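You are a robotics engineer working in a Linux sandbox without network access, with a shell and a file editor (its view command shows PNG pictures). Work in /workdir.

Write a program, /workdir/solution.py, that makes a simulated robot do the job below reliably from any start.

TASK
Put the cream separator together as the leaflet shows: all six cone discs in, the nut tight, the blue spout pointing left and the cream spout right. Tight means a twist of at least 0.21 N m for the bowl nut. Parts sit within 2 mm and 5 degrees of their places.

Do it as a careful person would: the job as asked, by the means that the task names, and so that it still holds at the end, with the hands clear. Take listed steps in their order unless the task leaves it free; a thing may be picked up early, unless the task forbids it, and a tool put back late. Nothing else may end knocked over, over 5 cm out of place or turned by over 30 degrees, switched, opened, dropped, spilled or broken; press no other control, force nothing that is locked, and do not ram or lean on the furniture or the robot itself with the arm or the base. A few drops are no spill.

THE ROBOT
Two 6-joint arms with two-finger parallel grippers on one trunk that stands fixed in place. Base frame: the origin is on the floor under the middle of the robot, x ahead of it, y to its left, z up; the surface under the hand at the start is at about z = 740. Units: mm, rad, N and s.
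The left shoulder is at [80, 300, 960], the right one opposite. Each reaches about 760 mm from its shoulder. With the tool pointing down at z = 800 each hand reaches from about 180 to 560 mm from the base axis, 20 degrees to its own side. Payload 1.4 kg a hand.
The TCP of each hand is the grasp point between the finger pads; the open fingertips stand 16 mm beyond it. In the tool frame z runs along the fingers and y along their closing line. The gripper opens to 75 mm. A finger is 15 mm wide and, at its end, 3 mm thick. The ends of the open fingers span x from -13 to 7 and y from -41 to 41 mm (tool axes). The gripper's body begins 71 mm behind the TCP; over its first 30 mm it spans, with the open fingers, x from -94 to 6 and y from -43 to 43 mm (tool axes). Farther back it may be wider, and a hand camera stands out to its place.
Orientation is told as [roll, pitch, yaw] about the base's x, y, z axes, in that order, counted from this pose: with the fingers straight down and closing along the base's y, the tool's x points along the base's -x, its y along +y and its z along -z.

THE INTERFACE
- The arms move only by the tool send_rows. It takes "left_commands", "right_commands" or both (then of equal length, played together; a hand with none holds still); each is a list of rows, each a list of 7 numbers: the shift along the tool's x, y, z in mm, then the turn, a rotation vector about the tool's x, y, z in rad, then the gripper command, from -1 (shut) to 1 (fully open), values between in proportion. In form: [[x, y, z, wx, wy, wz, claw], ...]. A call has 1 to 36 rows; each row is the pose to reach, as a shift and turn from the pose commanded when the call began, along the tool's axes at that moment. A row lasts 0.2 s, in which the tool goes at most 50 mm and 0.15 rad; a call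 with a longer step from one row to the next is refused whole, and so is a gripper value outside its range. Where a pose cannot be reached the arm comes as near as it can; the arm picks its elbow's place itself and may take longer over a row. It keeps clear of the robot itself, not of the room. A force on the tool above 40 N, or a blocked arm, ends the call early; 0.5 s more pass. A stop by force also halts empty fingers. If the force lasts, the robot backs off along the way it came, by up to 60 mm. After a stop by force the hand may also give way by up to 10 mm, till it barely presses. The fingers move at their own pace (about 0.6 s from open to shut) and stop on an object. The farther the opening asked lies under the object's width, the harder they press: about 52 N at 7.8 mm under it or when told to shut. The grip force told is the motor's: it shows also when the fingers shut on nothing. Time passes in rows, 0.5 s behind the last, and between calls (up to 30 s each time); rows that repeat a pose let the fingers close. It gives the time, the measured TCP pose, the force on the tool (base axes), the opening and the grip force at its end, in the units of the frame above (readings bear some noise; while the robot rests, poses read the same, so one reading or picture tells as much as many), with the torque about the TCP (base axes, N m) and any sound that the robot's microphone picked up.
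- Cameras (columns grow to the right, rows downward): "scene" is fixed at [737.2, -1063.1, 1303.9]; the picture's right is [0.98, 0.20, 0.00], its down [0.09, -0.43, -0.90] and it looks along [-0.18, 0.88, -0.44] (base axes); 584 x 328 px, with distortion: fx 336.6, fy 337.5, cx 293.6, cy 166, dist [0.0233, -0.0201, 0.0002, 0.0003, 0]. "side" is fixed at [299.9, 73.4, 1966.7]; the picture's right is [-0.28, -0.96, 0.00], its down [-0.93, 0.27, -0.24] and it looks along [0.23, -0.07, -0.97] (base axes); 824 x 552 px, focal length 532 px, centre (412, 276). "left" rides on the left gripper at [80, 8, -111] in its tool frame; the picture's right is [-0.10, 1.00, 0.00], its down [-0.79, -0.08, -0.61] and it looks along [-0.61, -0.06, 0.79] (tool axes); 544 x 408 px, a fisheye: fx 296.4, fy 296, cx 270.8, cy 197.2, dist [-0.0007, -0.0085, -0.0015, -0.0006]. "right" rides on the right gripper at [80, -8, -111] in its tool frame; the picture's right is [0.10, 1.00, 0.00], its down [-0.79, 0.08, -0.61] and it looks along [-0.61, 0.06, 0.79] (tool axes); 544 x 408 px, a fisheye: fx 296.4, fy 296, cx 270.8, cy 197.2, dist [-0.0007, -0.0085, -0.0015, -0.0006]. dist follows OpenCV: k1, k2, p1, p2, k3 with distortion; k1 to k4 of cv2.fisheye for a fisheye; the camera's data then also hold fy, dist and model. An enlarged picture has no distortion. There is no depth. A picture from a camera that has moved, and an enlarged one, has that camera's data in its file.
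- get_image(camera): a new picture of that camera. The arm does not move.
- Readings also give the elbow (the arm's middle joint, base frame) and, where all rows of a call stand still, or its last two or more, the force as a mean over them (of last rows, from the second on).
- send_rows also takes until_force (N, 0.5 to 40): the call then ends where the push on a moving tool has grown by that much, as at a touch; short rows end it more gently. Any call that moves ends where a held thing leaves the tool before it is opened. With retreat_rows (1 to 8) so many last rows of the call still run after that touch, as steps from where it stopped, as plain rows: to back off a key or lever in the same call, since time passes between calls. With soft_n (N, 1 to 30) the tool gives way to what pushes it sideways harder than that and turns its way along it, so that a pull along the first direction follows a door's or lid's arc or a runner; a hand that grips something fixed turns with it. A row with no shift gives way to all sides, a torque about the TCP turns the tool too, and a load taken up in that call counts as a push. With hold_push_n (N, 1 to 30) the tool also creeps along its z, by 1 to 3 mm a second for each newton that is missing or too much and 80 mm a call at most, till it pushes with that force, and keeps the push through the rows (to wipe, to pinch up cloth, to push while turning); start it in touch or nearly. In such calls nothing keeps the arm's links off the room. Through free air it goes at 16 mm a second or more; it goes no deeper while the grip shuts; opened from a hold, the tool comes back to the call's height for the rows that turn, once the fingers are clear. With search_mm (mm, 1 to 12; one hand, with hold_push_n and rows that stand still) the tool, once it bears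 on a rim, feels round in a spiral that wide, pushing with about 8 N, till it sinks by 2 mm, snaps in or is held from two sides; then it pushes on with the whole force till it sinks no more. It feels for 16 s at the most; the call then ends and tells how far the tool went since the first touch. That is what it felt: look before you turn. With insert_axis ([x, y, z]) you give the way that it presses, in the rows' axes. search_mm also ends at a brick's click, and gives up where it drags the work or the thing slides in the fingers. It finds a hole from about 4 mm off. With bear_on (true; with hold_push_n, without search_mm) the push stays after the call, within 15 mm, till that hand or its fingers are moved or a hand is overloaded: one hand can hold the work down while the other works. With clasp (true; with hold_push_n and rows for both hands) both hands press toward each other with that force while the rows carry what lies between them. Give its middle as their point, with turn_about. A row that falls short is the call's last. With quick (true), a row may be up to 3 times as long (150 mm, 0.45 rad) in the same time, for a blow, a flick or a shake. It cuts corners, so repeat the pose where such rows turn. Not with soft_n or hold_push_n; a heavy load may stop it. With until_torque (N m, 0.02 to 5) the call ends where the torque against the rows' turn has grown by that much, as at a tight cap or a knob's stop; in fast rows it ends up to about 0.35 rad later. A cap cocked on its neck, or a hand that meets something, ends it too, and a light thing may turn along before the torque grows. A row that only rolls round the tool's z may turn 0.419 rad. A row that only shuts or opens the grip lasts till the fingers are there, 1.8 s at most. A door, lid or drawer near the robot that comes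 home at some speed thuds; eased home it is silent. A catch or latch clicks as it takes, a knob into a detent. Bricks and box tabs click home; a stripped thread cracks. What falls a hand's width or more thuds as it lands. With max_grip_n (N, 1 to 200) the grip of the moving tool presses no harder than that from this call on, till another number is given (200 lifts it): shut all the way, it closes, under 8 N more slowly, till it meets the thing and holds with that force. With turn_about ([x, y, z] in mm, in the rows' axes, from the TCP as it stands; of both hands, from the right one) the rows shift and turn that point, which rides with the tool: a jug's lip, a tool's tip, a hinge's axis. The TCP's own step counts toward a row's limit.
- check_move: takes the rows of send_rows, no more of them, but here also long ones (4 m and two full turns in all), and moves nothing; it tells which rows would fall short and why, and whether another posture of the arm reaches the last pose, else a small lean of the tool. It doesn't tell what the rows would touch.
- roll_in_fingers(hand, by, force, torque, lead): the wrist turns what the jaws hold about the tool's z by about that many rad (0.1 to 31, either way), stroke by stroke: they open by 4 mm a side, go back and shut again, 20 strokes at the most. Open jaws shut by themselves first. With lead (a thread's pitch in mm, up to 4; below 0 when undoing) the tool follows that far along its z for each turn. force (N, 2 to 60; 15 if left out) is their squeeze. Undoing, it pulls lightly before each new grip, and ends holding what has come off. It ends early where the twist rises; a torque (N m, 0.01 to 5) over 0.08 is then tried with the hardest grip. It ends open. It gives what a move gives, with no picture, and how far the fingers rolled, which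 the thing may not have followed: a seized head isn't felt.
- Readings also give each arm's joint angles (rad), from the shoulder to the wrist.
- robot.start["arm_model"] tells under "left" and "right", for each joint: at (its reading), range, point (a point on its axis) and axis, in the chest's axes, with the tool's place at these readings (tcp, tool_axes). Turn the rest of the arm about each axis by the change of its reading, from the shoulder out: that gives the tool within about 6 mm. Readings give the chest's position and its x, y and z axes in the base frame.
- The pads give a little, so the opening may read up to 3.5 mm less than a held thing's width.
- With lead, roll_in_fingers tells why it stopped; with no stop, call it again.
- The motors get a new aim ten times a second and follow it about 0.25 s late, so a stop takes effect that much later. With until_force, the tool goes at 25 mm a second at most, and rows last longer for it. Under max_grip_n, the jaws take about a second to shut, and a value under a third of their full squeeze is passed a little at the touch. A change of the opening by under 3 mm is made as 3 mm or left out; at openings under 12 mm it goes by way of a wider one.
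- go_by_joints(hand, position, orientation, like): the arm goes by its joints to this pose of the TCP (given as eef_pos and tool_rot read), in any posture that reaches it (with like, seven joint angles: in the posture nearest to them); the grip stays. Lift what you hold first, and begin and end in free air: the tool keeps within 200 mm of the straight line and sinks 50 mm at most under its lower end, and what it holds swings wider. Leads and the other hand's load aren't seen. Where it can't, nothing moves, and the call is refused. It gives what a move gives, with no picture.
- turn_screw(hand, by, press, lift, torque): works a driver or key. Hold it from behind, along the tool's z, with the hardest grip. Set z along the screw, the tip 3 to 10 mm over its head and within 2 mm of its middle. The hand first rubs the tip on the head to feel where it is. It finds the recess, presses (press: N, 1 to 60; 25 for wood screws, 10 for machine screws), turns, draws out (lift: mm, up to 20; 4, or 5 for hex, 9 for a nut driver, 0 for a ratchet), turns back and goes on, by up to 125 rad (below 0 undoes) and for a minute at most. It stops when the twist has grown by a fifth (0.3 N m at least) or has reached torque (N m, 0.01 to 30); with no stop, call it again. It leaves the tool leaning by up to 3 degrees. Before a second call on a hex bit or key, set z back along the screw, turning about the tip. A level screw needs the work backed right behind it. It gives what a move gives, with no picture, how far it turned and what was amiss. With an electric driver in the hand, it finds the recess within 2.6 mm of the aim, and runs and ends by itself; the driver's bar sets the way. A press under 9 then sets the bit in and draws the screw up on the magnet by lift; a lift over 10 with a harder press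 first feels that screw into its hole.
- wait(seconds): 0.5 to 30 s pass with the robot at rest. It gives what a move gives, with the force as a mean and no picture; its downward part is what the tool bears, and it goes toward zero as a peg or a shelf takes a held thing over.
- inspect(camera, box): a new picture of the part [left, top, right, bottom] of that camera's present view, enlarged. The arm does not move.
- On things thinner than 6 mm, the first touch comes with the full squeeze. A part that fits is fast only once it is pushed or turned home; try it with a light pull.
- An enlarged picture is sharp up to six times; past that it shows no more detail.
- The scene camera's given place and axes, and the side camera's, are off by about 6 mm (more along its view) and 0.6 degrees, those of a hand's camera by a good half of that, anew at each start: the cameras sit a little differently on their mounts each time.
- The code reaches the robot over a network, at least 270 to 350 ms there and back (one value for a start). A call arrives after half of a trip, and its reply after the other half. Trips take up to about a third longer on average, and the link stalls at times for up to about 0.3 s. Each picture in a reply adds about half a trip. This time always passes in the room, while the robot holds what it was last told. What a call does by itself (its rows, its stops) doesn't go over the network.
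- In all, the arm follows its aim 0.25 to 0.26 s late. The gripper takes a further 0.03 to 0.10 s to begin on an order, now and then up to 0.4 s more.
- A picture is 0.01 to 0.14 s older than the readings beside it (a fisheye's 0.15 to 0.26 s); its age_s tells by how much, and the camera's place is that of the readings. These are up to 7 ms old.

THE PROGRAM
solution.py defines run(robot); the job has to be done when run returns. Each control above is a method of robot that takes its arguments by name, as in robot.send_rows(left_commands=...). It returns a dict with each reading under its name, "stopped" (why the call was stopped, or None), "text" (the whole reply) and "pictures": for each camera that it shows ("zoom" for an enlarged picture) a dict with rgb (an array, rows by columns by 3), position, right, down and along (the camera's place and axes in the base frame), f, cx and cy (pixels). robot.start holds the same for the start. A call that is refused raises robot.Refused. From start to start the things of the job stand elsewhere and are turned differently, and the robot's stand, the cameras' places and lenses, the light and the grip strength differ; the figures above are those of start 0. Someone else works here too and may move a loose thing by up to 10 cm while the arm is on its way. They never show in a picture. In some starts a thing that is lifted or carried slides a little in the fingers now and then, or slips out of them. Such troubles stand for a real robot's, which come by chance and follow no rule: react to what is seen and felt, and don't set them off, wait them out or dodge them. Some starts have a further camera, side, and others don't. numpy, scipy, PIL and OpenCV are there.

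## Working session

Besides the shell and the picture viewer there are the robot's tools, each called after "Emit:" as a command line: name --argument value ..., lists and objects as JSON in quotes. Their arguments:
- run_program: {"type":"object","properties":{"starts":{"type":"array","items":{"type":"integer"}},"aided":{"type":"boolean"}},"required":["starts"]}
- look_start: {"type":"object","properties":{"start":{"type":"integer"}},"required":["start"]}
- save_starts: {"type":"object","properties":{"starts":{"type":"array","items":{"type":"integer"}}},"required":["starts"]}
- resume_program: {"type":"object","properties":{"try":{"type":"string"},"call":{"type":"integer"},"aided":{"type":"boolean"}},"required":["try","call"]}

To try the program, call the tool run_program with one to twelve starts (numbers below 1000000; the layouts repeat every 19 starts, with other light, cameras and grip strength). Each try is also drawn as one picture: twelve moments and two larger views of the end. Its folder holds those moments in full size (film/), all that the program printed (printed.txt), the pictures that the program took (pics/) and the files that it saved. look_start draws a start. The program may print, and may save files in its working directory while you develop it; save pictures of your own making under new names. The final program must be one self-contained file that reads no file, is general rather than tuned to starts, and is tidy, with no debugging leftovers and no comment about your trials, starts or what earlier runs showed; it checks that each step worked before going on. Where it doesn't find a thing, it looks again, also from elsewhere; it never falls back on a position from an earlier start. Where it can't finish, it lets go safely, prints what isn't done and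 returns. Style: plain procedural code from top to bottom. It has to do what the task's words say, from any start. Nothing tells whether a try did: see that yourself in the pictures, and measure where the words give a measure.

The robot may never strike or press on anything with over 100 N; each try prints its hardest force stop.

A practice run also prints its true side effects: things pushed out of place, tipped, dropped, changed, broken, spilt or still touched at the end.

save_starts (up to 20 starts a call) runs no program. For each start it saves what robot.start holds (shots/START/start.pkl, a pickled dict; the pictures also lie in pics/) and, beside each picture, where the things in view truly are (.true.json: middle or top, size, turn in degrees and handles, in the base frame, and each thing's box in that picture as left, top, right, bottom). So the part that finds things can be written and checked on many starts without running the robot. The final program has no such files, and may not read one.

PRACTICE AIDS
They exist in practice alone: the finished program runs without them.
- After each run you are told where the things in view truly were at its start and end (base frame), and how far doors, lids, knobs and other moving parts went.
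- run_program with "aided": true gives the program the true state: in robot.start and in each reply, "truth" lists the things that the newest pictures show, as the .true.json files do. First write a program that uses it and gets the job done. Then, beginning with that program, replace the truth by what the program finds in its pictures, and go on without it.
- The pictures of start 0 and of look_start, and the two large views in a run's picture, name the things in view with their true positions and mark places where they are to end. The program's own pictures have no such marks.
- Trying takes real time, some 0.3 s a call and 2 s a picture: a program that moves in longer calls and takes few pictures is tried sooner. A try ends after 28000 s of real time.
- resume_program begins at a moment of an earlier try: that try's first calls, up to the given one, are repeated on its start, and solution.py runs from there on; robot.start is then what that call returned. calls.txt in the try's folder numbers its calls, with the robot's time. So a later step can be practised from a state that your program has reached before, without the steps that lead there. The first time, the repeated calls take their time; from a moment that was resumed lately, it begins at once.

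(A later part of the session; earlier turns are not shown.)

```bash
cd /workdir && cat src/03_pictures.py src/04_arm.py src/05_belief.py
```

```text
# ---------------------------------------------------------------- pictures and edges

BINS = 12


def project(picture, points):
    """Pixels of points given in the camera's frame."""
    x, y, z = np.moveaxis(points, -1, 0)
    if picture.get('model') == 'fisheye':
        r = np.hypot(x, y) + 1e-9
        angle = np.arctan2(r, z)
        scale = angle * np.polyval([*picture['dist'][::-1], 1], angle ** 2) / r
    else:
        scale = 1 / np.maximum(z, 1)
        if picture.get('dist') is not None:
            scale = scale * np.polyval([*picture['dist'][1::-1], 1], np.minimum((x * x + y * y) * scale ** 2, 2))
    return np.stack([picture['f'] * x * scale + picture['cx'],
                     picture.get('fy', picture['f']) * y * scale + picture['cy']], -1)


def camera_pose(picture):
    u, _, vt = np.linalg.svd(np.array([picture['right'], picture['down'], picture['along']], float).T)
    return pose(picture['position'], u @ vt)


def sample(image, pixels):
    pixels = pixels.astype(np.float32)
    return cv2.remap(image, pixels[..., 0], pixels[..., 1], cv2.INTER_LINEAR, borderMode=cv2.BORDER_REPLICATE)


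def find_edges(picture):
    """Adds a softened picture and maps of its thin edges, one for each direction."""
    soft = cv2.GaussianBlur(np.sqrt(picture['rgb'].astype(np.float32) + 4), (0, 0), 0.9)
    gx, gy = cv2.Sobel(soft, -1, 1, 0) / 8, cv2.Sobel(soft, -1, 0, 1) / 8
    xx, xy, yy = [cv2.GaussianBlur(a.sum(2), (0, 0), 0.8) for a in (gx * gx, gx * gy, gy * gy)]
    size, angle = np.sqrt(np.hypot(xx - yy, 2 * xy)), 0.5 * np.arctan2(2 * xy, xx - yy)
    noise = float(np.percentile(np.sqrt(xx + yy), 35))
    grid = np.stack(np.meshgrid(np.arange(size.shape[1]), np.arange(size.shape[0])), -1).astype(np.float32)
    across = np.stack([np.cos(angle), np.sin(angle)], -1)
    near = {k: sample(size, grid + k * across) for k in (-3, -1, 1, 3)}
    sharp = size - 0.7 * np.minimum(near[3], near[-3])
    edge = (size >= np.maximum(near[1], near[-1])) * sharp ** 2 / (sharp ** 2 + (2 * noise + 0.03) ** 2)
    edge = edge / np.abs(across).max(2) * picture['free']
    off = [np.abs((angle * BINS / np.pi - k + BINS / 2) % BINS - BINS / 2) for k in range(BINS)]
    picture.update(soft=soft, noise=noise, levels={},
                   thin=[(edge * np.clip(1.5 - d, 0, 1)).astype(np.float32) for d in off])


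def edge_level(picture, blur):
    """The edge maps spread by `blur` pixels, less their local mean so that clutter scores nothing."""
    if blur not in picture['levels']:
        shrink, maps = max(1, blur // 2), []
        for edge in picture['thin']:
            edge = edge[:edge.shape[0] // shrink * shrink, :edge.shape[1] // shrink * shrink]
            edge = cv2.resize(edge, None, fx=1 / shrink, fy=1 / shrink, interpolation=cv2.INTER_AREA)
            edge = np.minimum(cv2.GaussianBlur(edge, (0, 0), blur / shrink) * blur * 2.5, 1)
            window = (8 * blur // shrink) | 1
            maps.append(np.pad(edge - 0.7 * cv2.blur(edge, (window, window)), 1))
        picture['levels'][blur] = shrink, np.array(maps)
    return picture['levels'][blur]


def edge_score(picture, blur, pixels, normals, weights):
    """How well outlines (one to each row of pixels) lie on the picture's edges, from 0 to about 0.7."""
    shrink, maps = edge_level(picture, blur)
    _, rows, columns = maps.shape
    direction = np.round(np.arctan2(normals[:, 1], normals[:, 0]) * BINS / np.pi).astype(np.int32) % BINS
    x = np.clip((pixels[..., 0] + 0.5) / shrink + 1, 0, columns - 1).astype(np.int32)
    y = np.clip((pixels[..., 1] + 0.5) / shrink + 1, 0, rows - 1).astype(np.int32)
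    return maps.ravel()[(direction * rows + y) * columns + x] @ (weights / weights.sum()).astype(np.float32)


def drawn(picture, T, edges):
    """Edges of a body whose pose in the camera is T: pixels, normals, weights, and how the pixels move with T."""
    points = carry_points(T, edges[0])
    pixels = project(picture, points)
    rows, columns = picture['free'].shape
    at = np.clip(np.round(pixels).astype(int), 0, [columns - 1, rows - 1])
    keep = picture['free'][at[:, 1], at[:, 0]] & (points[:, 2] > 5)
    points, pixels = points[keep], pixels[keep]
    slope = np.stack([project(picture, points + 0.05 * e) - pixels for e in np.eye(3)], -1) / 0.05
    along = np.einsum('nij,nj->ni', slope, edges[1][keep] @ T[:3, :3].T)
    normals = np.c_[along[:, 1], -along[:, 0]] / (np.linalg.norm(along, axis=1, keepdims=True) + 1e-9)
    moves = np.concatenate([slope, np.cross((points - T[:3, 3])[:, None], slope)], -1)
    return pixels, normals, edges[2][keep], moves


def best_few(guesses, scores, count, scale, gap):
    order = np.argsort(-scores)[:600]
    guesses, scores = guesses[order], scores[order]
    alive, kept = np.ones(len(order), bool), []
    while alive.any() and len(kept) < count:
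        kept.append(np.argmax(alive))
        alive &= np.linalg.norm((guesses - guesses[kept[-1]]) * scale, axis=1) > gap
    return guesses[kept], scores[kept]


def search(picture, pixels, normals, weights, moves):
    """The best few changes, in standard deviations, that lay the outline on the picture's edges; coarse to fine."""
    across = np.einsum('ni,nik->nk', normals, moves)
    values, modes = np.linalg.eigh((across * weights[:, None]).T @ across / weights.sum())
    reach = np.sqrt(np.maximum(values[-6:], 1e-9))
    modes = modes[:, -6:]
    flat = (moves @ modes).reshape(-1, len(reach)).T.astype(np.float32)
    pixels = pixels.astype(np.float32)

    def score(guesses, blur):
        placed = pixels + (guesses.astype(np.float32) @ flat).reshape(len(guesses), -1, 2)
        return edge_score(picture, blur, placed, normals, weights) - 0.004 * (guesses ** 2).sum(1)

    blur = 1
    while blur < 32 and np.prod(np.maximum(1, 5 * reach / blur)) > 6000:
        blur *= 2
    counts = np.maximum(1, np.round(5.2 * reach / blur)).astype(int)
    guesses = np.stack(np.meshgrid(*[(np.arange(n) - (n - 1) / 2) * 5.4 / n for n in counts]), -1)
    guesses = guesses.reshape(-1, len(reach))
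    guesses = guesses[(guesses ** 2).sum(1) < 12]
    scores, count, dice = score(guesses, blur), 24, np.random.default_rng(0)
    while blur:
        guesses = best_few(guesses, scores, count, reach, 1.5 * blur)[0]
        finer = max(1, blur // 2)
        scores = score(guesses, finer)
        for spread in (0.6, 0.4, 0.25):
            tries = dice.normal(size=(len(guesses), 50, len(reach))) * spread * np.minimum(blur / reach, 1.3)
            tries += guesses[:, None]
            results = score(tries.reshape(-1, len(reach)), finer).reshape(len(guesses), -1)
            better = results.max(1) > scores
            guesses[better] = tries[np.arange(len(guesses)), results.argmax(1)][better]
            scores = np.maximum(scores, results.max(1))
        blur, count = blur // 2, max(8, count * 2 // 3)
    return best_few(guesses, scores, 3, reach, 2)[0] @ modes.T


def edge_offsets(picture, pixels, normals, half):
    """How far along each normal the nearest clear edge lies, and how clear it is."""
    steps = np.arange(-half - 1, half + 2)
    line = pixels[:, None] + steps[:, None] * normals[:, None]
    sideways = np.c_[-normals[:, 1], normals[:, 0]][:, None]
    strip = sum(sample(picture['soft'], line + k * sideways) for k in (-2, -1, 0, 1, 2)) / 5
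    contrast = np.linalg.norm(strip[:, 2:] - strip[:, :-2], axis=2)
    a, b, c = contrast[:, :-2], contrast[:, 1:-1], contrast[:, 2:]
    merit = ((b >= a) & (b > c)) * b / (b + 0.3) * np.exp(-0.5 * (steps[2:-2] / (0.6 * half)) ** 2)
    at = np.arange(len(merit)), merit.argmax(1)
    a, b, c = a[at], b[at], c[at]
    offsets = steps[2:-2][at[1]] + np.clip(0.5 * (a - c) / np.minimum(a - 2 * b + c, -1e-6), -0.5, 0.5)
    return offsets, (merit[at] > 0) * b * b / (b * b + (3 * picture['noise'] + 0.08) ** 2)


# ---------------------------------------------------------------- the arms' geometry

UPPER_ARM, FOREARM, FOREARM_BEND = 264.0, np.hypot(60, 245), np.arctan2(-60, 245)
WRIST_TO_TCP = np.array([44, 0, 166.3])
JOINT_LOW = np.array([-2.5, -1.53, 0.04, -1.53, -1.53, -2.05])
JOINT_HIGH = np.array([2.5, 2.05, 3.05, 1.53, 1.53, 2.05])


def shoulder(hand):
    return np.array([60, 300 * SIDE[hand], 960])


def forward(joints):
    """The tool's pose, counted from the shoulder."""
    heading, lift, elbow, pitch, yaw, roll = joints
    swing = spin(2, heading)
    wrist = spin(1, lift + elbow + pitch)
    place = [20, 0, 0] + spin(1, lift)[:, 2] * UPPER_ARM + spin(1, lift + elbow) @ [-60, 0, 245] + wrist[:, 2] * 74
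    axes = swing @ wrist @ spin(0, yaw) @ spin(2, roll)
    return pose(swing @ place + axes @ WRIST_TO_TCP, axes)


def backward(T):
    """The joints for a tool pose counted from the shoulder, and how far the arm could still stretch."""
    wrist = carry_points(T, -WRIST_TO_TCP)
    heading = np.arctan2(wrist[1], wrist[0])
    M = spin(2, -heading) @ T[:3, :3]
    pitch = np.arctan2(M[0, 2], M[2, 2]) % (2 * np.pi)
    out, up = np.hypot(*wrist[:2]) - 20 - 74 * np.sin(pitch), wrist[2] - 74 * np.cos(pitch)
    span = np.hypot(out, up)
    bend = np.arccos(np.clip((span ** 2 - UPPER_ARM ** 2 - FOREARM ** 2) / (2 * UPPER_ARM * FOREARM), -1, 1))
    lift = np.arctan2(out, up) - np.arctan2(FOREARM * np.sin(bend), UPPER_ARM + FOREARM * np.cos(bend))
    elbow = bend - FOREARM_BEND
    joints = [heading, lift, elbow, pitch - lift - elbow, -np.arcsin(np.clip(M[1, 2], -1, 1)),
              np.arctan2(M[1, 0], M[1, 1])]
    return np.array(joints), UPPER_ARM + FOREARM - span


# ---------------------------------------------------------------- what is believed
# One Kalman filter holds all that is uncertain, six numbers to a slot: each arm's joint offsets, the seat of its
# shoulder and of its camera, its play at the last few pictures, and the pose of each part.

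SLOTS, PLAY_SLOTS = 56, 12
world = SimpleNamespace()


def new_slot():
    world.used += 1
    return world.used - 1


def reset_slot(slot, spread, axes=np.eye(6)):
    span = slice(6 * slot, 6 * slot + 6)
    world.mean[slot] = 0
    world.cov[span] = world.cov[:, span] = 0
    world.cov[span, span] = axes @ np.diag(np.square(spread)) @ axes.T
    return slot


def spread_of(across, up, lean, yaw=0.0):
    return [across, across, up, lean * DEG, lean * DEG, yaw * DEG]


def start_belief(robot):
    world.robot, world.used, world.parts, world.arms = robot, 0, {}, {}
    world.mean, world.cov = np.zeros((SLOTS, 6)), np.zeros((6 * SLOTS, 6 * SLOTS))
    for hand in SIDE:
        world.arms[hand] = SimpleNamespace(
            offsets=reset_slot(new_slot(), np.array([0.7, 0.8, 0.8, 2.4, 1.6, 2.5]) * DEG),
            seat=reset_slot(new_slot(), spread_of(1.2, 1.2, 0.7)), lens=new_slot(),
            plays=[new_slot() for _ in range(PLAY_SLOTS)], moved=True, grip=1.0, sag=np.zeros(6))
    note(robot.start)
    for hand, arm in world.arms.items():
        arm.aim, arm.mount = arm.read, inverse(arm.read) @ camera_pose(robot.start['pictures'][hand])
        arm.home, arm.home_joints = arm.read[:3, 3], arm.joints
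        reset_slot(arm.lens, [2, 2, 4.5, 0.3 * DEG, 0.3 * DEG, 0.3 * DEG], np.kron(np.eye(2), arm.mount[:3, :3]))


def note_pose(hand, read):
    world.arms[hand].read = read
    world.arms[hand].joints = backward(shifted(read, -shoulder(hand)))[0]


def note(reply):
    """Keeps the readings of a reply."""
    for hand, arm in world.arms.items():
        axes = Rotation.from_euler('xyz', reply[hand + '_tool_rot']).as_matrix() @ DOWN
        note_pose(hand, pose(reply[hand + '_eef_pos'], axes))
        arm.opening, arm.force = reply[hand + '_grip_width'], np.array(reply[hand + '_ft_force'])
        arm.torque = np.array(reply[hand + '_ft_torque'])
    return reply


def stance():
    return {hand: (arm.joints, arm.plays[0]) for hand, arm in world.arms.items()}


def seat_pose(hand):
    """The shoulder's pose, such that the TCP read true at the start, where the arm was zeroed."""
    arm = world.arms[hand]
    seat = nudged(pose(arm.home), world.mean[arm.seat])
    return seat @ pose(-forward(arm.home_joints + world.mean[arm.offsets])[:3, 3])


def tool_pose(hand, then=None):
    """Where the tool truly is (or was, in an earlier stance)."""
    arm, (joints, play) = world.arms[hand], (then or stance())[hand]
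    return nudged(seat_pose(hand) @ forward(joints + world.mean[arm.offsets]), world.mean[play])


def joints_for(hand, T):
    """What the joints read when the tool is truly at T, and how far the arm could still stretch."""
    arm = world.arms[hand]
    joints, slack = backward(inverse(seat_pose(hand)) @ nudged(T, -world.mean[arm.plays[0]]))
    return joints - world.mean[arm.offsets], slack


def lens_pose(hand):
    arm = world.arms[hand]
    return nudged(arm.mount, world.mean[arm.lens])


def eye_pose(picture):
    return tool_pose(picture['hand'], picture['stance']) @ lens_pose(picture['hand'])


def believe(name, kind, on, T, spread):
    """From now on the part is at T on the bench (None), in a hand or on another part."""
    slot = world.parts[name].slot if name in world.parts else new_slot()
    axes = np.kron(np.eye(2), T[:3, :3] if on in SIDE else np.eye(3))
    world.parts[name] = SimpleNamespace(kind=kind, on=on, T=T, slot=reset_slot(slot, spread, axes))


def local_pose(name):
    part = world.parts[name]
    return nudged(part.T, world.mean[part.slot])


def part_pose(name, then=None):
    on = world.parts[name].on
    return (np.eye(4) if on is None else tool_pose(on, then) if on in SIDE else part_pose(on, then)) @ local_pose(name)


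def slots_of(name, then):
    if name is None:
        return set()
    if name in SIDE:
        return {world.arms[name].offsets, world.arms[name].seat, then[name][1]}
    return {world.parts[name].slot} | slots_of(world.parts[name].on, then)


def linearise(predict, slots):
    """A predicted pose, its covariance with the whole state, and its own."""
    T, slope = predict(), np.zeros((6, 6 * SLOTS))
    for slot in slots:
        for k in range(6):
            world.mean[slot, k] += 1e-5
            slope[:, 6 * slot + k] = difference(predict(), T) / 1e-5
            world.mean[slot, k] -= 1e-5
    shared = world.cov @ slope.T
    return T, shared, slope @ shared


def learn(shared, prior, change, information):
    """Takes in that a predicted pose is better off by `change`, known with that information."""
    gain = np.linalg.solve(prior, shared.T).T
    world.mean += (gain @ change).reshape(-1, 6)
    world.cov -= gain @ (prior - np.linalg.inv(np.linalg.inv(prior) + information)) @ gain.T
```

```bash
cd /workdir && cat src/06_seeing.py src/07_moving.py
```

```text
# ---------------------------------------------------------------- seeing

def take_picture(hand, box=None):
    arm = world.arms[hand]
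    if arm.moved:
        arm.plays, arm.moved = arm.plays[-1:] + arm.plays[:-1], False
        reset_slot(arm.plays[0], spread_of(1.2, 1, 0.17, 0.17))
    if box is None:
        picture = world.robot.get_image(camera=hand)['pictures'][hand]
    else:
        picture = world.robot.inspect(camera=hand, box=[int(v) for v in box])['pictures']['zoom']
    note_pose(hand, camera_pose(picture) @ inverse(arm.mount))
    return dict(picture, hand=hand, stance=stance(), opening=arm.opening)


def mask_hand(picture, fingers=True):
    """Marks the pixels that the hand's own body, and its fingers, leave free."""
    rows, columns = picture['rgb'].shape[:2]
    free = np.zeros((rows, columns), np.uint8)
    free[2:-2, 2:-2] = 1
    shapes = [np.array([(9, -130, -60), (9, 130, -60), (60, 130, -100), (60, -130, -100)], float)]
    if fingers:
        finger = np.vstack([FINGER_OUTER[::-1], FINGER_INNER, [(-58, 0, -62), (7, 0, -66)]])
        shapes += [(finger + [0, picture['opening'] / 2, 0]) * [1, sign, 1] for sign in (1, -1)]
    for corners in shapes:
        line = np.vstack([np.linspace(a, b, 12) for a, b in zip(corners, np.roll(corners, -1, 0))])
        pixels = project(picture, carry_points(inverse(lens_pose(picture['hand'])), line))
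        cv2.fillPoly(free, [np.round(np.clip(pixels, -20000, 20000)).astype(np.int32)], 0)
    if picture.get('model') == 'fisheye':
        y, x = np.mgrid[:rows, :columns]
        free[np.hypot(x - picture['cx'], y - picture['cy']) > 1.04 * picture['f']] = 0
    margin = 2 * int(2.5 + picture['f'] / 200) + 1
    picture['free'] = cv2.erode(free, np.ones((margin, margin), np.uint8)) > 0
    find_edges(picture)
    return picture


def refine(picture, T, expected, prior, edges):
    """Slides a pose onto the nearest edges: the pose, the information in them, and the share of them that fit."""
    stiffness = np.linalg.inv(prior)
    for half in (5, 4, 3, 3):
        pixels, normals, weights, moves = drawn(picture, T, edges)
        if len(pixels) < 12:
            return T, np.zeros((6, 6)), 0.0
        offsets, clear = edge_offsets(picture, pixels, normals, half)
        across, step = np.einsum('ni,nik->nk', normals, moves), np.zeros(6)
        for _ in range(4):
            trust = weights * clear / (1 + ((offsets - across @ step) / (half / 5)) ** 2)
            trust *= min(1, 40 / weights.sum()) / 0.35 ** 2
            information = (across * trust[:, None]).T @ across
            step = np.linalg.solve(information + stiffness,
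                                   across.T @ (trust * offsets) - stiffness @ difference(T, expected))
        T = nudged(T, step)
    fitting = np.minimum(1, 1.5 * clear) * np.exp(-0.5 * ((offsets - across @ step) / 0.9) ** 2)
    return T, information, fitting @ weights / (weights.sum() + 3)


def match(picture, expected, prior, edges_at):
    """The pose near the expected one (both in the camera's frame) that fits the picture best."""
    root = np.linalg.cholesky(prior)
    pixels, normals, weights, moves = drawn(picture, expected, edges_at(expected, 7))
    if len(pixels) < 10:
        return expected, np.zeros((6, 6)), 0.0
    results = []
    for change in search(picture, pixels, normals, weights, moves @ root):
        T = nudged(expected, root @ change)
        results.append(refine(picture, T, expected, prior, edges_at(T, 3.5)))
    return max(results, key=lambda r: r[2] - 0.004 * np.sum(np.linalg.solve(root, difference(r[0], expected)) ** 2))


def blockers_of(name, picture):
    """The solids of other parts that may stand between the camera and this one."""
    eye = eye_pose(picture)[:3, 3]
    sight = carry_points(part_pose(name, picture['stance']), [0, 0, HEIGHT[world.parts[name].kind] / 2]) - eye
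    found = []
    for other, part in world.parts.items():
        T = part_pose(other, picture['stance'])
        offset = T[:3, 3] - eye
        along = np.clip(offset @ sight / (sight @ sight), 0, 1)
        size = RADIUS[world.parts[name].kind] + RADIUS[part.kind] + HEIGHT[part.kind] + 75 * part.kind.endswith('spout')
        if other != name and np.linalg.norm(offset - along * sight) < size + 20:
            found += solids(part.kind, T)
    return found


def observe(picture, name, need=0.5):
    """Looks for a part near its believed place and, if enough of its outline is there, learns from it."""
    if 'free' not in picture:
        mask_hand(picture)
    hand, then, kind = picture['hand'], picture['stance'], world.parts[name].kind
    expected, shared, prior = linearise(lambda: inverse(eye_pose(picture)) @ part_pose(name, then),
                                        slots_of(name, then) | slots_of(hand, then) | {world.arms[hand].lens})
    sight = np.r_[expected[:3, 3], 0, 0, 0]
    prior = prior + np.diag(np.square([0.1] * 3 + [0.25 * DEG] * 3)) + np.outer(sight, sight) * 0.003 ** 2
    back = inverse(eye_pose(picture))
    blockers = [(shape, back @ T) for shape, T in blockers_of(name, picture)]

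    def edges_at(T, pixels):
        return part_edges(kind, T, np.zeros(3), pixels * np.linalg.norm(T[:3, 3]) / picture['f'], blockers)

    T, information, fit = match(picture, expected, prior, edges_at)
    if fit >= need:
        learn(shared, prior, difference(T, expected), information)
    report(picture, name, T, fit, need, edges_at(T, 5), difference(T, expected))
    return fit >= need


def observe_fingers(picture):
    """Finds the fingers in a picture, which tells how the camera sits on the hand."""
    hand, picture = picture['hand'], mask_hand(dict(picture), fingers=False)
    expected, shared, prior = linearise(lambda: inverse(lens_pose(hand)), [world.arms[hand].lens])
    prior = prior + np.diag(np.square([0.15] * 3 + [0.1 * DEG] * 3))
    edges = finger_edges(picture['opening'])
    T, information, fit = match(picture, expected, prior, lambda *_: edges)
    if fit >= 0.45:
        learn(shared, prior, difference(T, expected), information)
    report(picture, 'fingers', T, fit, 0.45, edges, difference(T, expected))
    return fit >= 0.45


def zoom_box(hand, names, margin=12):
    """The square of the hand camera's view that holds these parts."""
    picture = world.robot.start['pictures'][hand]
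    back = inverse(tool_pose(hand) @ lens_pose(hand))
    angle = np.arange(12) * np.pi / 6
    pixels = []
    for name in names:
        for shape, T in solids(world.parts[name].kind, back @ part_pose(name)):
            for r, z, weight in SECTION[shape]:
                if weight and (shape != 'base' or z > 100):
                    pixels.append(project(picture, carry_points(T, np.c_[r * np.cos(angle), r * np.sin(angle),
                                                                         np.full(12, z)])))
    pixels = np.clip(np.vstack(pixels), 0, [544, 300])
    low, high = pixels.min(0), pixels.max(0)
    half = np.clip((high - low).max() / 2 + margin, 55, 200)
    middle = np.clip((low + high) / 2, half, [544 - half, 408 - half])
    return np.r_[middle - half, middle + half]


# ---------------------------------------------------------------- moving

DEAD_BAND = np.array([0.15, 0.38, 0.29, 0.28, 0.22, 0.21]) * DEG
STIFFNESS = np.array([80, 80, 80, 40, 10, 10]) * 1000.0
WEIGHT = {'ring': 0, 'disc': 0.15, 'necked disc': 0.2, 'hood': 2.2, 'nut': 0.4, 'milk spout': 0.8, 'cream spout': 0.8,
          'chamber': 1.0, 'float': 0.2, 'can': 2.0}


def held_by(hand):
    return next((name for name, part in world.parts.items() if part.on == hand), None)


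def send(hand, aims, opening=None, **options):
    """Sends the poses to aim at in one call, and keeps track of the last one."""
    arm = world.arms[hand]
    if opening is not None:
        arm.grip = float(np.clip(opening / 37.5 - 1, -1, 1))
    steps = [inverse(arm.aim) @ T for T in aims]
    rows = [[*map(float, T[:3, 3]), *map(float, turn_vector(T[:3, :3])), arm.grip] for T in steps]
    reply = note(world.robot.send_rows(**{hand + '_commands': rows}, **options))
    arm.aim, arm.moved = arm.read if reply['stopped'] else aims[-1], True
    return reply


def anchor(hand):
    """Tells the arm, in free air, to be where it is, so that its aim is known exactly."""
    arm = world.arms[hand]
    arm.aim, arm.sag, arm.moved = arm.read, np.zeros(6), True
    angles = Rotation.from_matrix(arm.aim[:3, :3] @ DOWN).as_euler('xyz')
    note(world.robot.go_by_joints(hand=hand, position=arm.aim[:3, 3].tolist(), orientation=angles.tolist()))


def between(start, end, step, swing=0.11):
    change = difference(end, start)
    count = int(np.ceil(max(np.linalg.norm(change[:3]) / step, np.linalg.norm(change[3:]) / swing, 1e-6)))
    return [nudged(start, change * k / count) for k in range(1, count + 1)]


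def strain(joints, point, force):
    """How far ahead of the joints their aims must lie for a point of the tool to exert this force."""
    here = carry_points(forward(joints), point)
    return np.array([(carry_points(forward(joints + 1e-4 * e), point) - here) @ force / 1e-4 for e in np.eye(6)]) / STIFFNESS


def follow(hand, path, forces=None, opening=None, **options):
    """Takes the tool through true poses, one to a row, leading each joint by its friction and its load."""
    arm, name, aims = world.arms[hand], held_by(hand), []
    point = carry_points(local_pose(name), [0, 0, HEIGHT[world.parts[name].kind] / 2]) if name else np.zeros(3)
    lift = np.array([0, 0, WEIGHT[world.parts[name].kind] if name else 0])
    reached = arm.joints
    for k, T in enumerate(path):
        joints = joints_for(hand, T)[0]
        led = joints + DEAD_BAND * np.clip((joints - reached) / (0.08 * DEG), -1, 1)
        reached = np.clip(reached, led - DEAD_BAND, led + DEAD_BAND)
        led += arm.sag + strain(joints, point, lift if forces is None else lift + forces[k])
        aims += between(aims[-1] if aims else arm.aim, shifted(forward(led), shoulder(hand)), 48, 0.145)
    for first in range(0, len(aims), 34):
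        piece = aims[first:first + 34]
        if send(hand, piece + piece[-1:] * 2, opening, **options)['stopped']:
            return False
    note_move(hand, path[-1], led - joints, np.sign(joints - joints_for(hand, path[max(0, len(path) - 3)])[0]), point, forces)
    return True


def move(hand, *stops, step=36, free=True, **options):
    """Takes the tool through true poses along straight lines and eases it in at the last."""
    arm, path = world.arms[hand], [tool_pose(hand)]
    for stop in stops:
        path += between(path[-1], stop, step)
    path[-1:] = [nudged(path[-1], difference(path[-2], path[-1]) * share) for share in (0.4, 0.1, 0)]
    done = follow(hand, path[1:], **options)
    if done and free:
        arm.sag = np.clip(arm.sag + 0.25 * (joints_for(hand, stops[-1])[0] - arm.joints), -2 * DEG, 2 * DEG)
    return done


def settle(hand, T, within=1.2, tries=3):
    for _ in range(tries):
        error = difference(T, tool_pose(hand))
        if np.linalg.norm(error[:3] * [1, 1, 0.6]) < within and np.linalg.norm(error[3:]) < 0.7 * DEG:
            break
        move(hand, T, step=10)


def set_grip(hand, opening, force=200):
    arm = world.arms[hand]
    send(hand, [arm.aim] * (6 if force < 200 else 3), opening, max_grip_n=force)
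    return arm.opening
```

```bash
cd /workdir && cat dev/dbg.py dev/x0.py dev/mk.sh dev/core.py dev/base.py
```

```text
# ---- development aids (never part of the final program)
import pickle, time
NAME={'sealing ring':'ring','cone disc':'disc','bowl hood':'hood','bowl nut':'nut','float chamber':'chamber','milk can':'can'}
DBG=SimpleNamespace(n=0,save=True,quiet=False)
np.set_printoptions(suppress=True,precision=1,linewidth=170)
def true_things(tr):
    out=[]
    for t in tr:
        k=NAME.get(t['name'],t['name'])
        if k not in SECTION: continue
        y=t['yaw']*DEG; c=np.array(t['centre'][:2])
        if k.endswith('spout'): c=c-37*np.array([np.cos(y),np.sin(y)])
        out.append([k,pose([*c,t['foot_top_z'][0]],spin(2,y)),t])
    return out
def report(picture,name,T,fit,need,edges,d):
    DBG.n+=1
    if not DBG.quiet:
        W=eye_pose(picture)@T
        print('   see#%d'%DBG.n,picture['hand'][0],'z' if picture.get('model') is None else 'w',name,'fit %.2f'%fit,'OK' if fit>=need else 'NO','at',W[:3,3],'axis',W[:2,2]/DEG,'inno',d[:3],'dist %.0f'%np.linalg.norm(T[:3,3]))
    if DBG.save:
        im=(255*(picture['rgb']/255.)**0.7).astype(np.uint8)
        for u in drawn(picture,T,edges)[0]: cv2.circle(im,(int(u[0]*8),int(u[1]*8)),6,(0,255,0) if fit>=need else (255,0,0),-1,cv2.LINE_AA,3)
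        im=np.ascontiguousarray(im[::-1,::-1]); cv2.putText(im,'%d %s %.2f'%(DBG.n,name,fit),(4,16),0,0.55,(255,255,0),1)
        cv2.imwrite('see_%03d.jpg'%DBG.n,im[...,::-1],[1,85])
def tell(hand,what=''):
    a=world.arms[hand]; T=tool_pose(hand)
    print(what,hand[0],'tcp',T[:3,3],'open %.1f'%a.opening,'F',a.force,'M',np.round(a.torque*100))
def truth_now(hand,*kinds):
    r=world.robot.get_image(camera='side')
    for k,T,t in true_things(r['truth']):
        if k in kinds and np.linalg.norm(T[:2,3]-tool_pose(hand)[:2,3])<(50 if k=='disc' else 150): print('   TRUE',k,T[:3,3],'top',t['foot_top_z'][1],'tilt',t['tilt'],'yaw',t['yaw'])
def snap(tag,cam='scene',X=None,half=25):
    p=world.robot.start['pictures'][cam]; c=project(p,carry_points(inverse(camera_pose(p)),np.array(X,float)))
    im=world.robot.inspect(camera=cam,box=[int(c[0]-half),int(c[1]-half),int(c[0]+half),int(c[1]+half)])['pictures']['zoom']['rgb']
    cv2.imwrite('snap_%s.jpg'%tag,(255*(im/255.)**0.7).astype(np.uint8)[...,::-1])
def seed_truth(robot,base=None):
    n=0
    for k,T,t in true_things(robot.start['truth']):
        name=k
        if k=='disc': n+=1; name='disc %d'%n
        believe(name,k,None,T,spread_of(1,0.5,0.3,1))
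    if base is not None: believe('base','base',None,pose([*base,TABLE]),spread_of(4,0.5,0.2))
def note_move(hand,T,lead,direction,point,forces):
    a=world.arms[hand]; n=held_by(hand)
    DBG.log.append((hand,joints_for(hand,T)[0],lead,direction,a.joints,point,n and world.parts[n].kind,forces is not None,DBG.tag))
    if DBG.moves: print('      mv',hand[0],'err',difference(tool_pose(hand),T)*[1,1,1,57,57,57],'sag',a.sag/DEG)
DBG.moves=False; DBG.log=[]; DBG.tag='free'
def checkpoint(tag):
    d={k:v for k,v in vars(world).items() if k!='robot'}
    print('CHECKPOINT',tag,'calls',DBG.calls); pickle.dump(d,open('world_%s.pkl'%tag,'wb')); pickle.dump(DBG.log,open('log.pkl','wb'))
DBG.calls=0
class Counted:
    def __init__(s,robot,start=None): s.r=robot; s.start=start or robot.start; s.Refused=robot.Refused
    def __getattr__(s,k):
        f=getattr(s.r,k)
        def g(**kw):
            DBG.calls+=1; r=f(**kw); DBG.last=r
            t=r['text']
            if r.get('stopped'): print('   STOPPED',r['stopped'])
            if r.get('sound'): print('   SOUND',r['sound'])
            return r
        return g
def restore(robot,path,start):
    vars(world).update(pickle.load(open(path,'rb'))); world.robot=Counted(robot,pickle.load(open('/workdir/shots/%d/start.pkl'%start,'rb')))
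    if 'left_eef_pos' in robot.start: note(robot.start)
def begin(robot,base,hands=('right',)):
    start_belief(Counted(robot)); seed_truth(robot,base); DBG.save=False
    for h in hands:
        p=dict(robot.start['pictures'][h]); p.update(hand=h,stance=stance(),opening=75); observe_fingers(p); anchor(h)
        for tilt,hd,y in ((20,-25,280),(35,-15,280)):
            move(h,pose([340,y*SIDE[h],1030],tool_axes(tilt*DEG,hd*DEG*SIDE[h])))
            p=take_picture(h); observe_fingers(p); DBG.quiet=True
            print([n for n in ['base','can','cream spout','milk spout','chamber','hood','float','disc 1','disc 3','disc 5'] if observe(p,n)]); DBG.quiet=False
        print(h,world.mean[world.arms[h].offsets]/DEG,world.mean[world.arms[h].lens][:3])
    DBG.save=True
def grasp_pose(P,tilt,heading,height,side=0,pad=(1,0,10)):
    R=tool_axes(tilt,heading); return pose(P[:3,3]+spin(2,heading)@[0,side,height]-R@pad,R)
def up(T,z): return shifted(T,[0,0,z])
def hold(h,name,spread=(1.5,1.5,3)):
    believe(name,world.parts[name].kind,h,inverse(tool_pose(h))@part_pose(name),spread_of(*spread))
def look(h,*names,wide=False,need=0.4):
    p=take_picture(h,None if wide else zoom_box(h,names)); return [observe(p,n,need) for n in names]
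def pick(h,name,tilt,heading,height,side=0,pad=(1,0,10),opening=75,force=15,clear=45,near=14,rise=35):
    G=lambda:grasp_pose(part_pose(name),tilt*DEG,heading*DEG,height,side,pad)
    T=tool_pose(h); z=max(T[2,3],G()[2,3]+90)
    move(h,up(T,z-T[2,3]),up(G(),z-G()[2,3]),up(G(),clear),opening=opening); look(h,name,wide=True)
    move(h,up(G(),near),step=20); look(h,name)
    move(h,G(),step=10); settle(h,G()); tell(h,'at grasp '+name)
    set_grip(h,0,force); tell(h,'gripped'); hold(h,name)
    move(h,up(tool_pose(h),rise),step=10); tell(h,'lifted'); look(h,name); truth_now(h,world.parts[name].kind)
def tool_for(h,name,place,heading=None,tilt=None):
    """tool pose that puts the held part upright at place"""
    L=local_pose(name); ax=L[:3,2]; t=np.arccos(-ax[2]) if tilt is None else tilt*DEG
    R=tool_axes(t,heading*DEG)
    if tilt is None: a=R@ax; R=turn(np.cross(a,[0,0,1]))@R
    return pose(np.array(place)-R@L[:3,3],R)
def axis(z): return carry_points(part_pose('base'),[0,0,z])
def foot(name): return part_pose(name)[2,3]-axis(0)[2]
def hover(h,name,heading,z,tilt=None):
    G=lambda:tool_for(h,name,axis(z),heading,tilt)
    T=tool_pose(h); move(h,up(T,G()[2,3]+15-T[2,3]),up(G(),15),G(),step=30)
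    look(h,'base',name); settle(h,G()); tell(h,'hover'); truth_now(h,world.parts[name].kind); print('   believed',part_pose(name)[:3,3],axis(0))
def lower(h,name,heading,z,tilt=None,step=6,**kw):
    DBG.tag='lower'; move(h,tool_for(h,name,axis(z),heading,tilt),step=step,free=False,**kw); tell(h,'lowered to %.0f is %.1f %s'%(z,foot(name),part_pose(name)[:2,3]-axis(foot(name))[:2])); DBG.tag='free'
def wiggle(h,name,heading,side,push,n=10,tilt=None):
    T=tool_for(h,name,axis(foot(name)),heading,tilt)
    F=[[side*np.cos(k*2.83),side*np.sin(k*2.83),-push] for k in range(n) for _ in range(2)]+[[0,0,-push]]*2
    follow(h,[T]*len(F),np.array(F)); tell(h,'wiggled %.1f %.1f is %.1f %s'%(side,push,foot(name),part_pose(name)[:2,3]-axis(foot(name))[:2]))
def seat(h,name,heading,z,tol=3,tilt=None):
    for side,push in ((1.5,1.5),(2.5,2),(3.5,3),(0,0)):
        lower(h,name,heading,z,tilt)
        if foot(name)<z+tol or not side: return
        wiggle(h,name,heading,side,push,tilt=tilt)
def release(h,name,opening,z,rise=40):
    a=world.arms[h]; a.sag=np.zeros(6); send(h,[a.read]*2); P=part_pose(name)
    set_grip(h,opening); believe(name,world.parts[name].kind,'base',pose([0,0,z],spin(2,yaw_of(P))),spread_of(1,3,2,3)); truth_now(h,world.parts[name].kind)
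    move(h,up(tool_pose(h),rise),step=15); look(h,name)
#!/bin/bash
cd /workdir
cat src/0*.py dev/dbg.py "$@" > solution.py
import glob,pickle,sys,os,json,time
def load(*names,g=None):
    for f in sorted(glob.glob('/workdir/src/*.py')):
        if not names or os.path.basename(f)[:2] in names: exec(compile(open(f).read(),f,'exec'),g)
import pickle, json, glob, os, numpy as np, cv2
from PIL import Image
def loadpic(path):
    p=json.load(open(path.replace('.png','.json')))
    for k in ('position','right','down','along','dist'):
        if k in p: p[k]=np.array(p[k],float)
    p['rgb']=np.array(Image.open(path).convert('RGB'))
    return p
def start(s): return pickle.load(open(f'/workdir/shots/{s}/start.pkl','rb'))
def truth(s):
    seen={}
    for f in glob.glob(f'/workdir/shots/{s}/pics/*.true.json'):
        for t in json.load(open(f))['things']: seen[(t['name'],tuple(t['centre']))]=t
    return list(seen.values())
STARTS=sorted(int(x) for x in os.listdir('/workdir/shots'))
def camR(p):
    R=np.array([p['right'],p['down'],p['along']],float).T
    u,s,vt=np.linalg.svd(R); return u@vt
def proj(p,X,R=None,t=None):
    R=camR(p) if R is None else R; t=p['position'] if t is None else t
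    c=(np.asarray(X,float)-t)@R
    fy=p.get('fy',p['f']); m=p.get('model')
    if m=='fisheye':
        r=np.hypot(c[...,0],c[...,1])+1e-12; th=np.arctan2(r,c[...,2]); k=p['dist']; t2=th*th
        s=th*(1+t2*(k[0]+t2*(k[1]+t2*(k[2]+t2*k[3]))))/r; x=c[...,0]*s; y=c[...,1]*s
    else:
        x=c[...,0]/c[...,2]; y=c[...,1]/c[...,2]
        if m=='radial':
            k1,k2,p1,p2,k3=p['dist']; r2=x*x+y*y; g=1+r2*(k1+r2*(k2+r2*k3))
            x,y=x*g+2*p1*x*y+p2*(r2+2*x*x), y*g+p1*(r2+2*y*y)+2*p2*x*y
    return np.stack([p['f']*x+p['cx'],fy*y+p['cy']],-1)
def ray(p,uv):
    uv=np.asarray(uv,float); x=(uv[...,0]-p['cx'])/p['f']; y=(uv[...,1]-p['cy'])/p.get('fy',p['f']); m=p.get('model')
    if m=='fisheye':
        d=np.hypot(x,y)+1e-12; th=d.copy(); k=p['dist']
        for _ in range(8):
            t2=th*th; th=d/(1+t2*(k[0]+t2*(k[1]+t2*(k[2]+t2*k[3]))))
        c=np.stack([x/d*np.sin(th),y/d*np.sin(th),np.cos(th)],-1)
    else:
        if m=='radial':
            k1,k2,p1,p2,k3=p['dist']; x0,y0=x,y
            for _ in range(8):
                r2=x*x+y*y; g=1+r2*(k1+r2*(k2+r2*k3))
                x,y=(x0-2*p1*x*y-p2*(r2+2*x*x))/g,(y0-p1*(r2+2*y*y)-2*p2*x*y)/g
        c=np.stack([x,y,np.ones_like(x)],-1); c/=np.linalg.norm(c,axis=-1,keepdims=True)
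    return c@camR(p).T
def onz(p,uv,z):
    d=ray(p,uv); return p['position']+d*((z-p['position'][2])/d[...,2])[...,None]
def montage(ims,cols,path=None):
    ims=list(ims)
    h=max(i.shape[0] for i in ims); w=max(i.shape[1] for i in ims)
    ims=[np.pad(i,((0,h-i.shape[0]),(0,w-i.shape[1]),(0,0))) for i in ims]
    while len(ims)%cols: ims.append(ims[0]*0)
    m=np.vstack([np.hstack(ims[i:i+cols]) for i in range(0,len(ims),cols)])
    if path: Image.fromarray(m).save(path)
    return m
```

View /workdir/start0/pics/000_side.png

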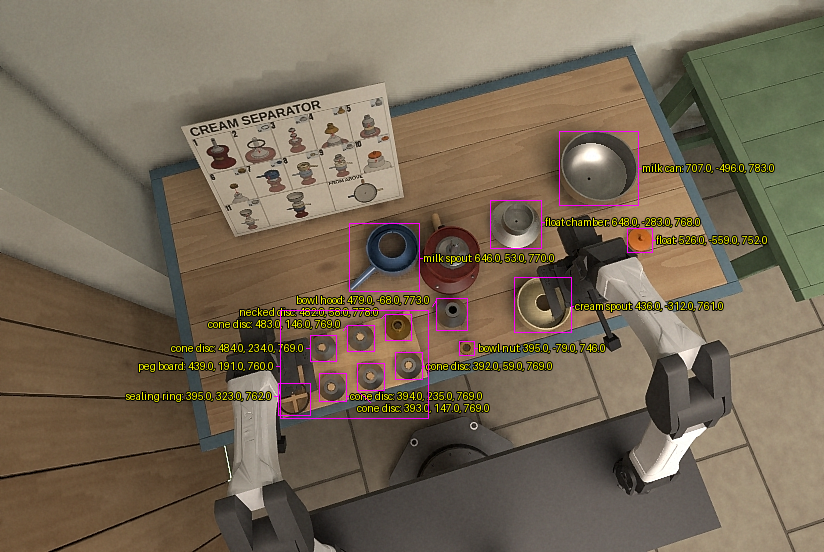

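View /workdir/start0/pics/000_scene.png

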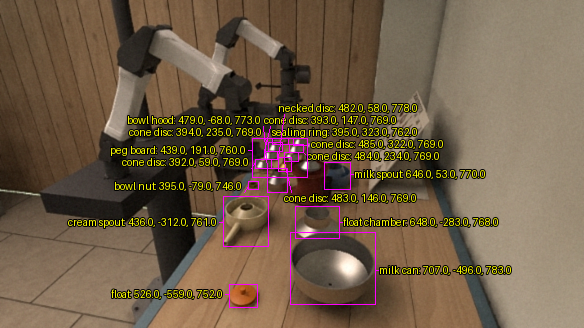

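```bash
cd /workdir && cat dev/x3.py dev/x6.py dev/x8.py dev/x9.py dev/show.py; ls runs; ls runs/023_start5 | head -80; du -sh runs shots; df -h . | tail -1
```

```text
def run(robot):
    begin(robot,(595,0),('left','right')); h='left'; B=[592,2,880]
    move('right',pose([300,-380,1000],tool_axes(20*DEG,-15*DEG)))
    DBG.quiet=True
    pick(h,'ring',43,44,2,side=-33.8,pad=(2,0,11.5),opening=18,force=10,near=16)
    hover(h,'ring',-29,200); lower(h,'ring',-29,120); release(h,'ring',12,108); move(h,up(tool_pose(h),70))
    for i,(name,hd) in enumerate((('disc 3',-15),('disc 2',0),('disc 1',10),('disc 6',-5),('disc 5',5),('disc 4',15),('necked disc',-12))):
        z=114+4*i
        if name.startswith('disc'): pick(h,name,43,hd,0.7)
        else: pick(h,name,43,hd,30,pad=(0,0,6),opening=45,near=25)
        hover(h,name,-29,192); seat(h,name,-29,z+6,5)
        release(h,name,75 if name.startswith('disc') else 45,z); move(h,up(tool_pose(h),70))
    DBG.quiet=False; DBG.moves=True; checkpoint('discs')
    pick(h,'hood',43,-34,61,pad=(0,0,8),opening=55,near=25,force=30)
    hover(h,'hood',-29,195); checkpoint('hoodhover')
    lower(h,'hood',-29,150); seat(h,'hood',-29,110,5)
    release(h,'hood',55,112); snap('hood','side',B,30)
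    move(h,up(tool_pose(h),30),pose([330,380,1000],tool_axes(20*DEG,10*DEG))); h='right'
    pick(h,'nut',40,33,8,pad=(1,0,10),opening=50,force=20,near=18)
    hover(h,'nut',29,197); checkpoint('nuthover')
    seat(h,'nut',29,181); truth_now(h,'nut'); checkpoint('nut')
    look(h,'hood','nut'); print(DBG.last['text'])
def can_reach(h,T,slack=12):
    j,s=joints_for(h,T); return s>slack and (j>JOINT_LOW+0.06).all() and (j<JOINT_HIGH-0.06).all()
def nut_pose(z,heading,tilt=75*DEG):
    R=tool_axes(tilt,heading); pad=np.array([0,0,6.]); low=-(R@([6.7,0,15]-pad))[2]
    return pose(axis(z+3.5+low)-R@pad,R)
def run(robot):
    restore(robot,'/workdir/runs/019_start5/world_nut.pkl',5); h='right'; a=world.arms[h]; DBG.quiet=False
    release(h,'nut',55,188,rise=25)
    d=axis(0)-shoulder(h); h0=np.arctan2(d[1],d[0])
    ok=[x for x in np.arange(-90,91,2)*DEG if can_reach(h,nut_pose(185,h0+x))]; hi,lo=h0+max(ok),h0+min(ok); print('range',hi/DEG,lo/DEG)
    z=188
    move(h,up(nut_pose(z,h0),25),nut_pose(z,h0),step=20); look(h,'hood','nut'); now=h0
    for k in range(14):
        move(h,*[nut_pose(z,x) for x in np.linspace(now,hi,int((hi-now)/0.105)+2)[1:]],opening=50); settle(h,nut_pose(z,hi))
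        set_grip(h,0,20); tell(h,'gripped')
        hs=np.linspace(hi,lo,int((hi-lo)/0.1)+2)
        done=follow(h,[nut_pose(z-2.4*(hi-x)/2/np.pi,x) for x in hs[1:]],until_torque=0.3); now=lo
        tell(h,'stroke %d'%k); T=tool_pose(h); now=np.arctan2(T[1,2],T[0,2]); print('   heading',now/DEG,'err',difference(T,nut_pose(z,now))*[1,1,1,57,57,57]); truth_now(h,'nut','hood')
        z-=2.4*(hi-now)/2/np.pi
        if not done: print(DBG.last['text'][:100]); checkpoint('tight'); break
        send(h,[a.read]*2); set_grip(h,50)
        if k%4==3: look(h,'hood','nut')
def wallpick(h,name,tilt,heading,height,side,force=200,pad=(0,0,6),opening=16):
    pick(h,name,tilt,heading,height,side=side,pad=pad,opening=opening,force=force,near=30,rise=50)
    print('   lean %.1f'%(lean_of(part_pose(name))/DEG),'grip',DBG.last.get(h+'_gripper_force'))
def run(robot):
    st=pickle.load(open('/workdir/shots/5/start.pkl','rb')); start_belief(Counted(robot,st)); DBG.save=False
    for h in SIDE:
        p=dict(st['pictures'][h]); p.update(hand=h,stance=stance(),opening=75); observe_fingers(p)
    note(robot.start)
    for k,T,t in true_things(world.robot.get_image(camera='side')['truth']):
        if k in ('milk spout','cream spout','can','chamber','float'): believe(k,k,None,T,spread_of(1,0.5,0.3,1)); print(k,T[:3,3],yaw_of(T)/DEG)
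    believe('base','base',None,pose([595,0,TABLE]),spread_of(2,0.5,0.2)); believe('hood','hood','base',pose([0,0,109.5]),spread_of(.5,1,.5)); believe('nut','nut','base',pose([0,0,176.5]),spread_of(.5,1,.5))
    world.arms['right'].grip=.33
    for h in ('right','left'):
        anchor(h)
        if h=='right': move(h,up(tool_pose(h),60),pose([480,-200,1020],tool_axes(45*DEG,10*DEG)))
        for tilt,hd,y in ((20,-25,280),(35,-15,280)):
            move(h,pose([340,y*SIDE[h],1030],tool_axes(tilt*DEG,hd*DEG*SIDE[h])))
            p=take_picture(h); DBG.quiet=True
            print([n for n in ['base','can','cream spout','milk spout','chamber','hood','float'] if observe(p,n)]); DBG.quiet=False
        print(h,world.mean[world.arms[h].offsets]/DEG,world.mean[world.arms[h].seat][:3])
    DBG.save=True; DBG.moves=True; checkpoint('start')
    h='left'
    # milk spout: yaw 121 -> 90
    wallpick(h,'milk spout',50,8,35,-60)
    hd=8+90-yaw_of(part_pose('milk spout'))/DEG; print('place heading',hd)
    hover(h,'milk spout',hd,205); checkpoint('milkhover'); snap('milkhover','side',[595,0,950],50)
    lower(h,'milk spout',hd,150,step=10); look(h,'base','milk spout'); seat(h,'milk spout',hd,98,5); release(h,'milk spout',16,100); move(h,up(tool_pose(h),70),pose([330,380,1000],tool_axes(20*DEG,10*DEG)))
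    checkpoint('milk'); h='right'
    wallpick(h,'cream spout',50,45,35,60)
    hd=45-90-yaw_of(part_pose('cream spout'))/DEG; print('place heading',hd)
    hover(h,'cream spout',hd,205); snap('creamhover','side',[595,0,950],50)
    lower(h,'cream spout',hd,160,step=10); look(h,'milk spout','cream spout'); seat(h,'cream spout',hd,134,5); release(h,'cream spout',16,136); move(h,up(tool_pose(h),50))
    checkpoint('cream')
def run(robot):
    restore(robot,'/workdir/runs/023_start5/world_milkhover.pkl',5); h='left'; a=world.arms[h]; n='milk spout'
    def show(tag,r):
        note(r); t=[x for x in true_things(world.robot.get_image(camera='side')['truth']) if x[0]==n][0]
        c=np.array([*t[1][:2,3],t[2]['centre'][2]-30])
        print(tag,'read-aim',difference(a.read,a.aim)*[1,1,1,57,57,57],'dq',np.round((a.joints-backward(shifted(a.aim,-shoulder(h)))[0])/DEG,2).tolist(),'true-bel',c-part_pose(n)[:3,3])
    for k in range(2): show('wait',robot.wait(seconds=1))
    for k in range(6): show('1row',send(h,[a.aim]))
    for k in range(6): show('6row',send(h,[a.aim]*6))
    for k in range(2): show('wait',robot.wait(seconds=1))
    A=a.aim
    for k in range(6): show('down',send(h,[up(A,20),up(A,20),up(A,14),up(A,8),up(A,3),A,A]))
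    for k in range(3): show('up',send(h,[up(A,-4),up(A,-4),up(A,-2),A,up(A,4),up(A,8),up(A,12),up(A,12)])); send(h,[A])
    # unloaded arm
    h='right'; a=world.arms[h]
    for k in range(6): r=send(h,[a.aim]); print('free',difference(a.read,a.aim)*[1,1,1,57,57,57])
import sys,cv2,numpy as np,glob
sys.path.insert(0,'/workdir/dev')
from base import montage
d=sorted(glob.glob('/workdir/runs/'+sys.argv[1]+'*'))[0]; size=int(sys.argv[2]); ims=[]
for a in sys.argv[3:]:
    f=f'{d}/see_{int(a):03d}.jpg' if a.isdigit() else f'{d}/snap_{a}.jpg' if '.' not in a else f'{d}/{a}'
    im=cv2.imread(f)[...,::-1]; k=size/max(im.shape[:2]); ims.append(cv2.resize(im,None,fx=k,fy=k,interpolation=cv2.INTER_AREA))
montage(ims,min(len(ims),1400//size),'/workdir/tmp/a.png')
002_start0
004_start17
007_start0
008_start0
009_start0
010_start0
010_start4
010_start9
011_start0
012_start0
013_start0
013_start3
014_start5
015_start5
016_start5
017_start5
018_start5
019_start5
020_start5
021_start5
022_start5
023_start5
024_start5
calls.txt
film
film.png
log.pkl
pics
printed.txt
see_031.jpg
see_032.jpg
see_033.jpg
see_034.jpg
see_035.jpg
see_036.jpg
see_037.jpg
see_038.jpg
see_039.jpg
see_040.jpg
see_041.jpg
see_042.jpg
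see_043.jpg
see_044.jpg
see_045.jpg
see_046.jpg
snap_creamhover.jpg
snap_milkhover.jpg
solution.py
world_cream.pkl
world_milk.pkl
world_milkhover.pkl
world_start.pkl
612M	runs
367M	shots
/dev/vda        252G  2.5G   79G   3% /
```

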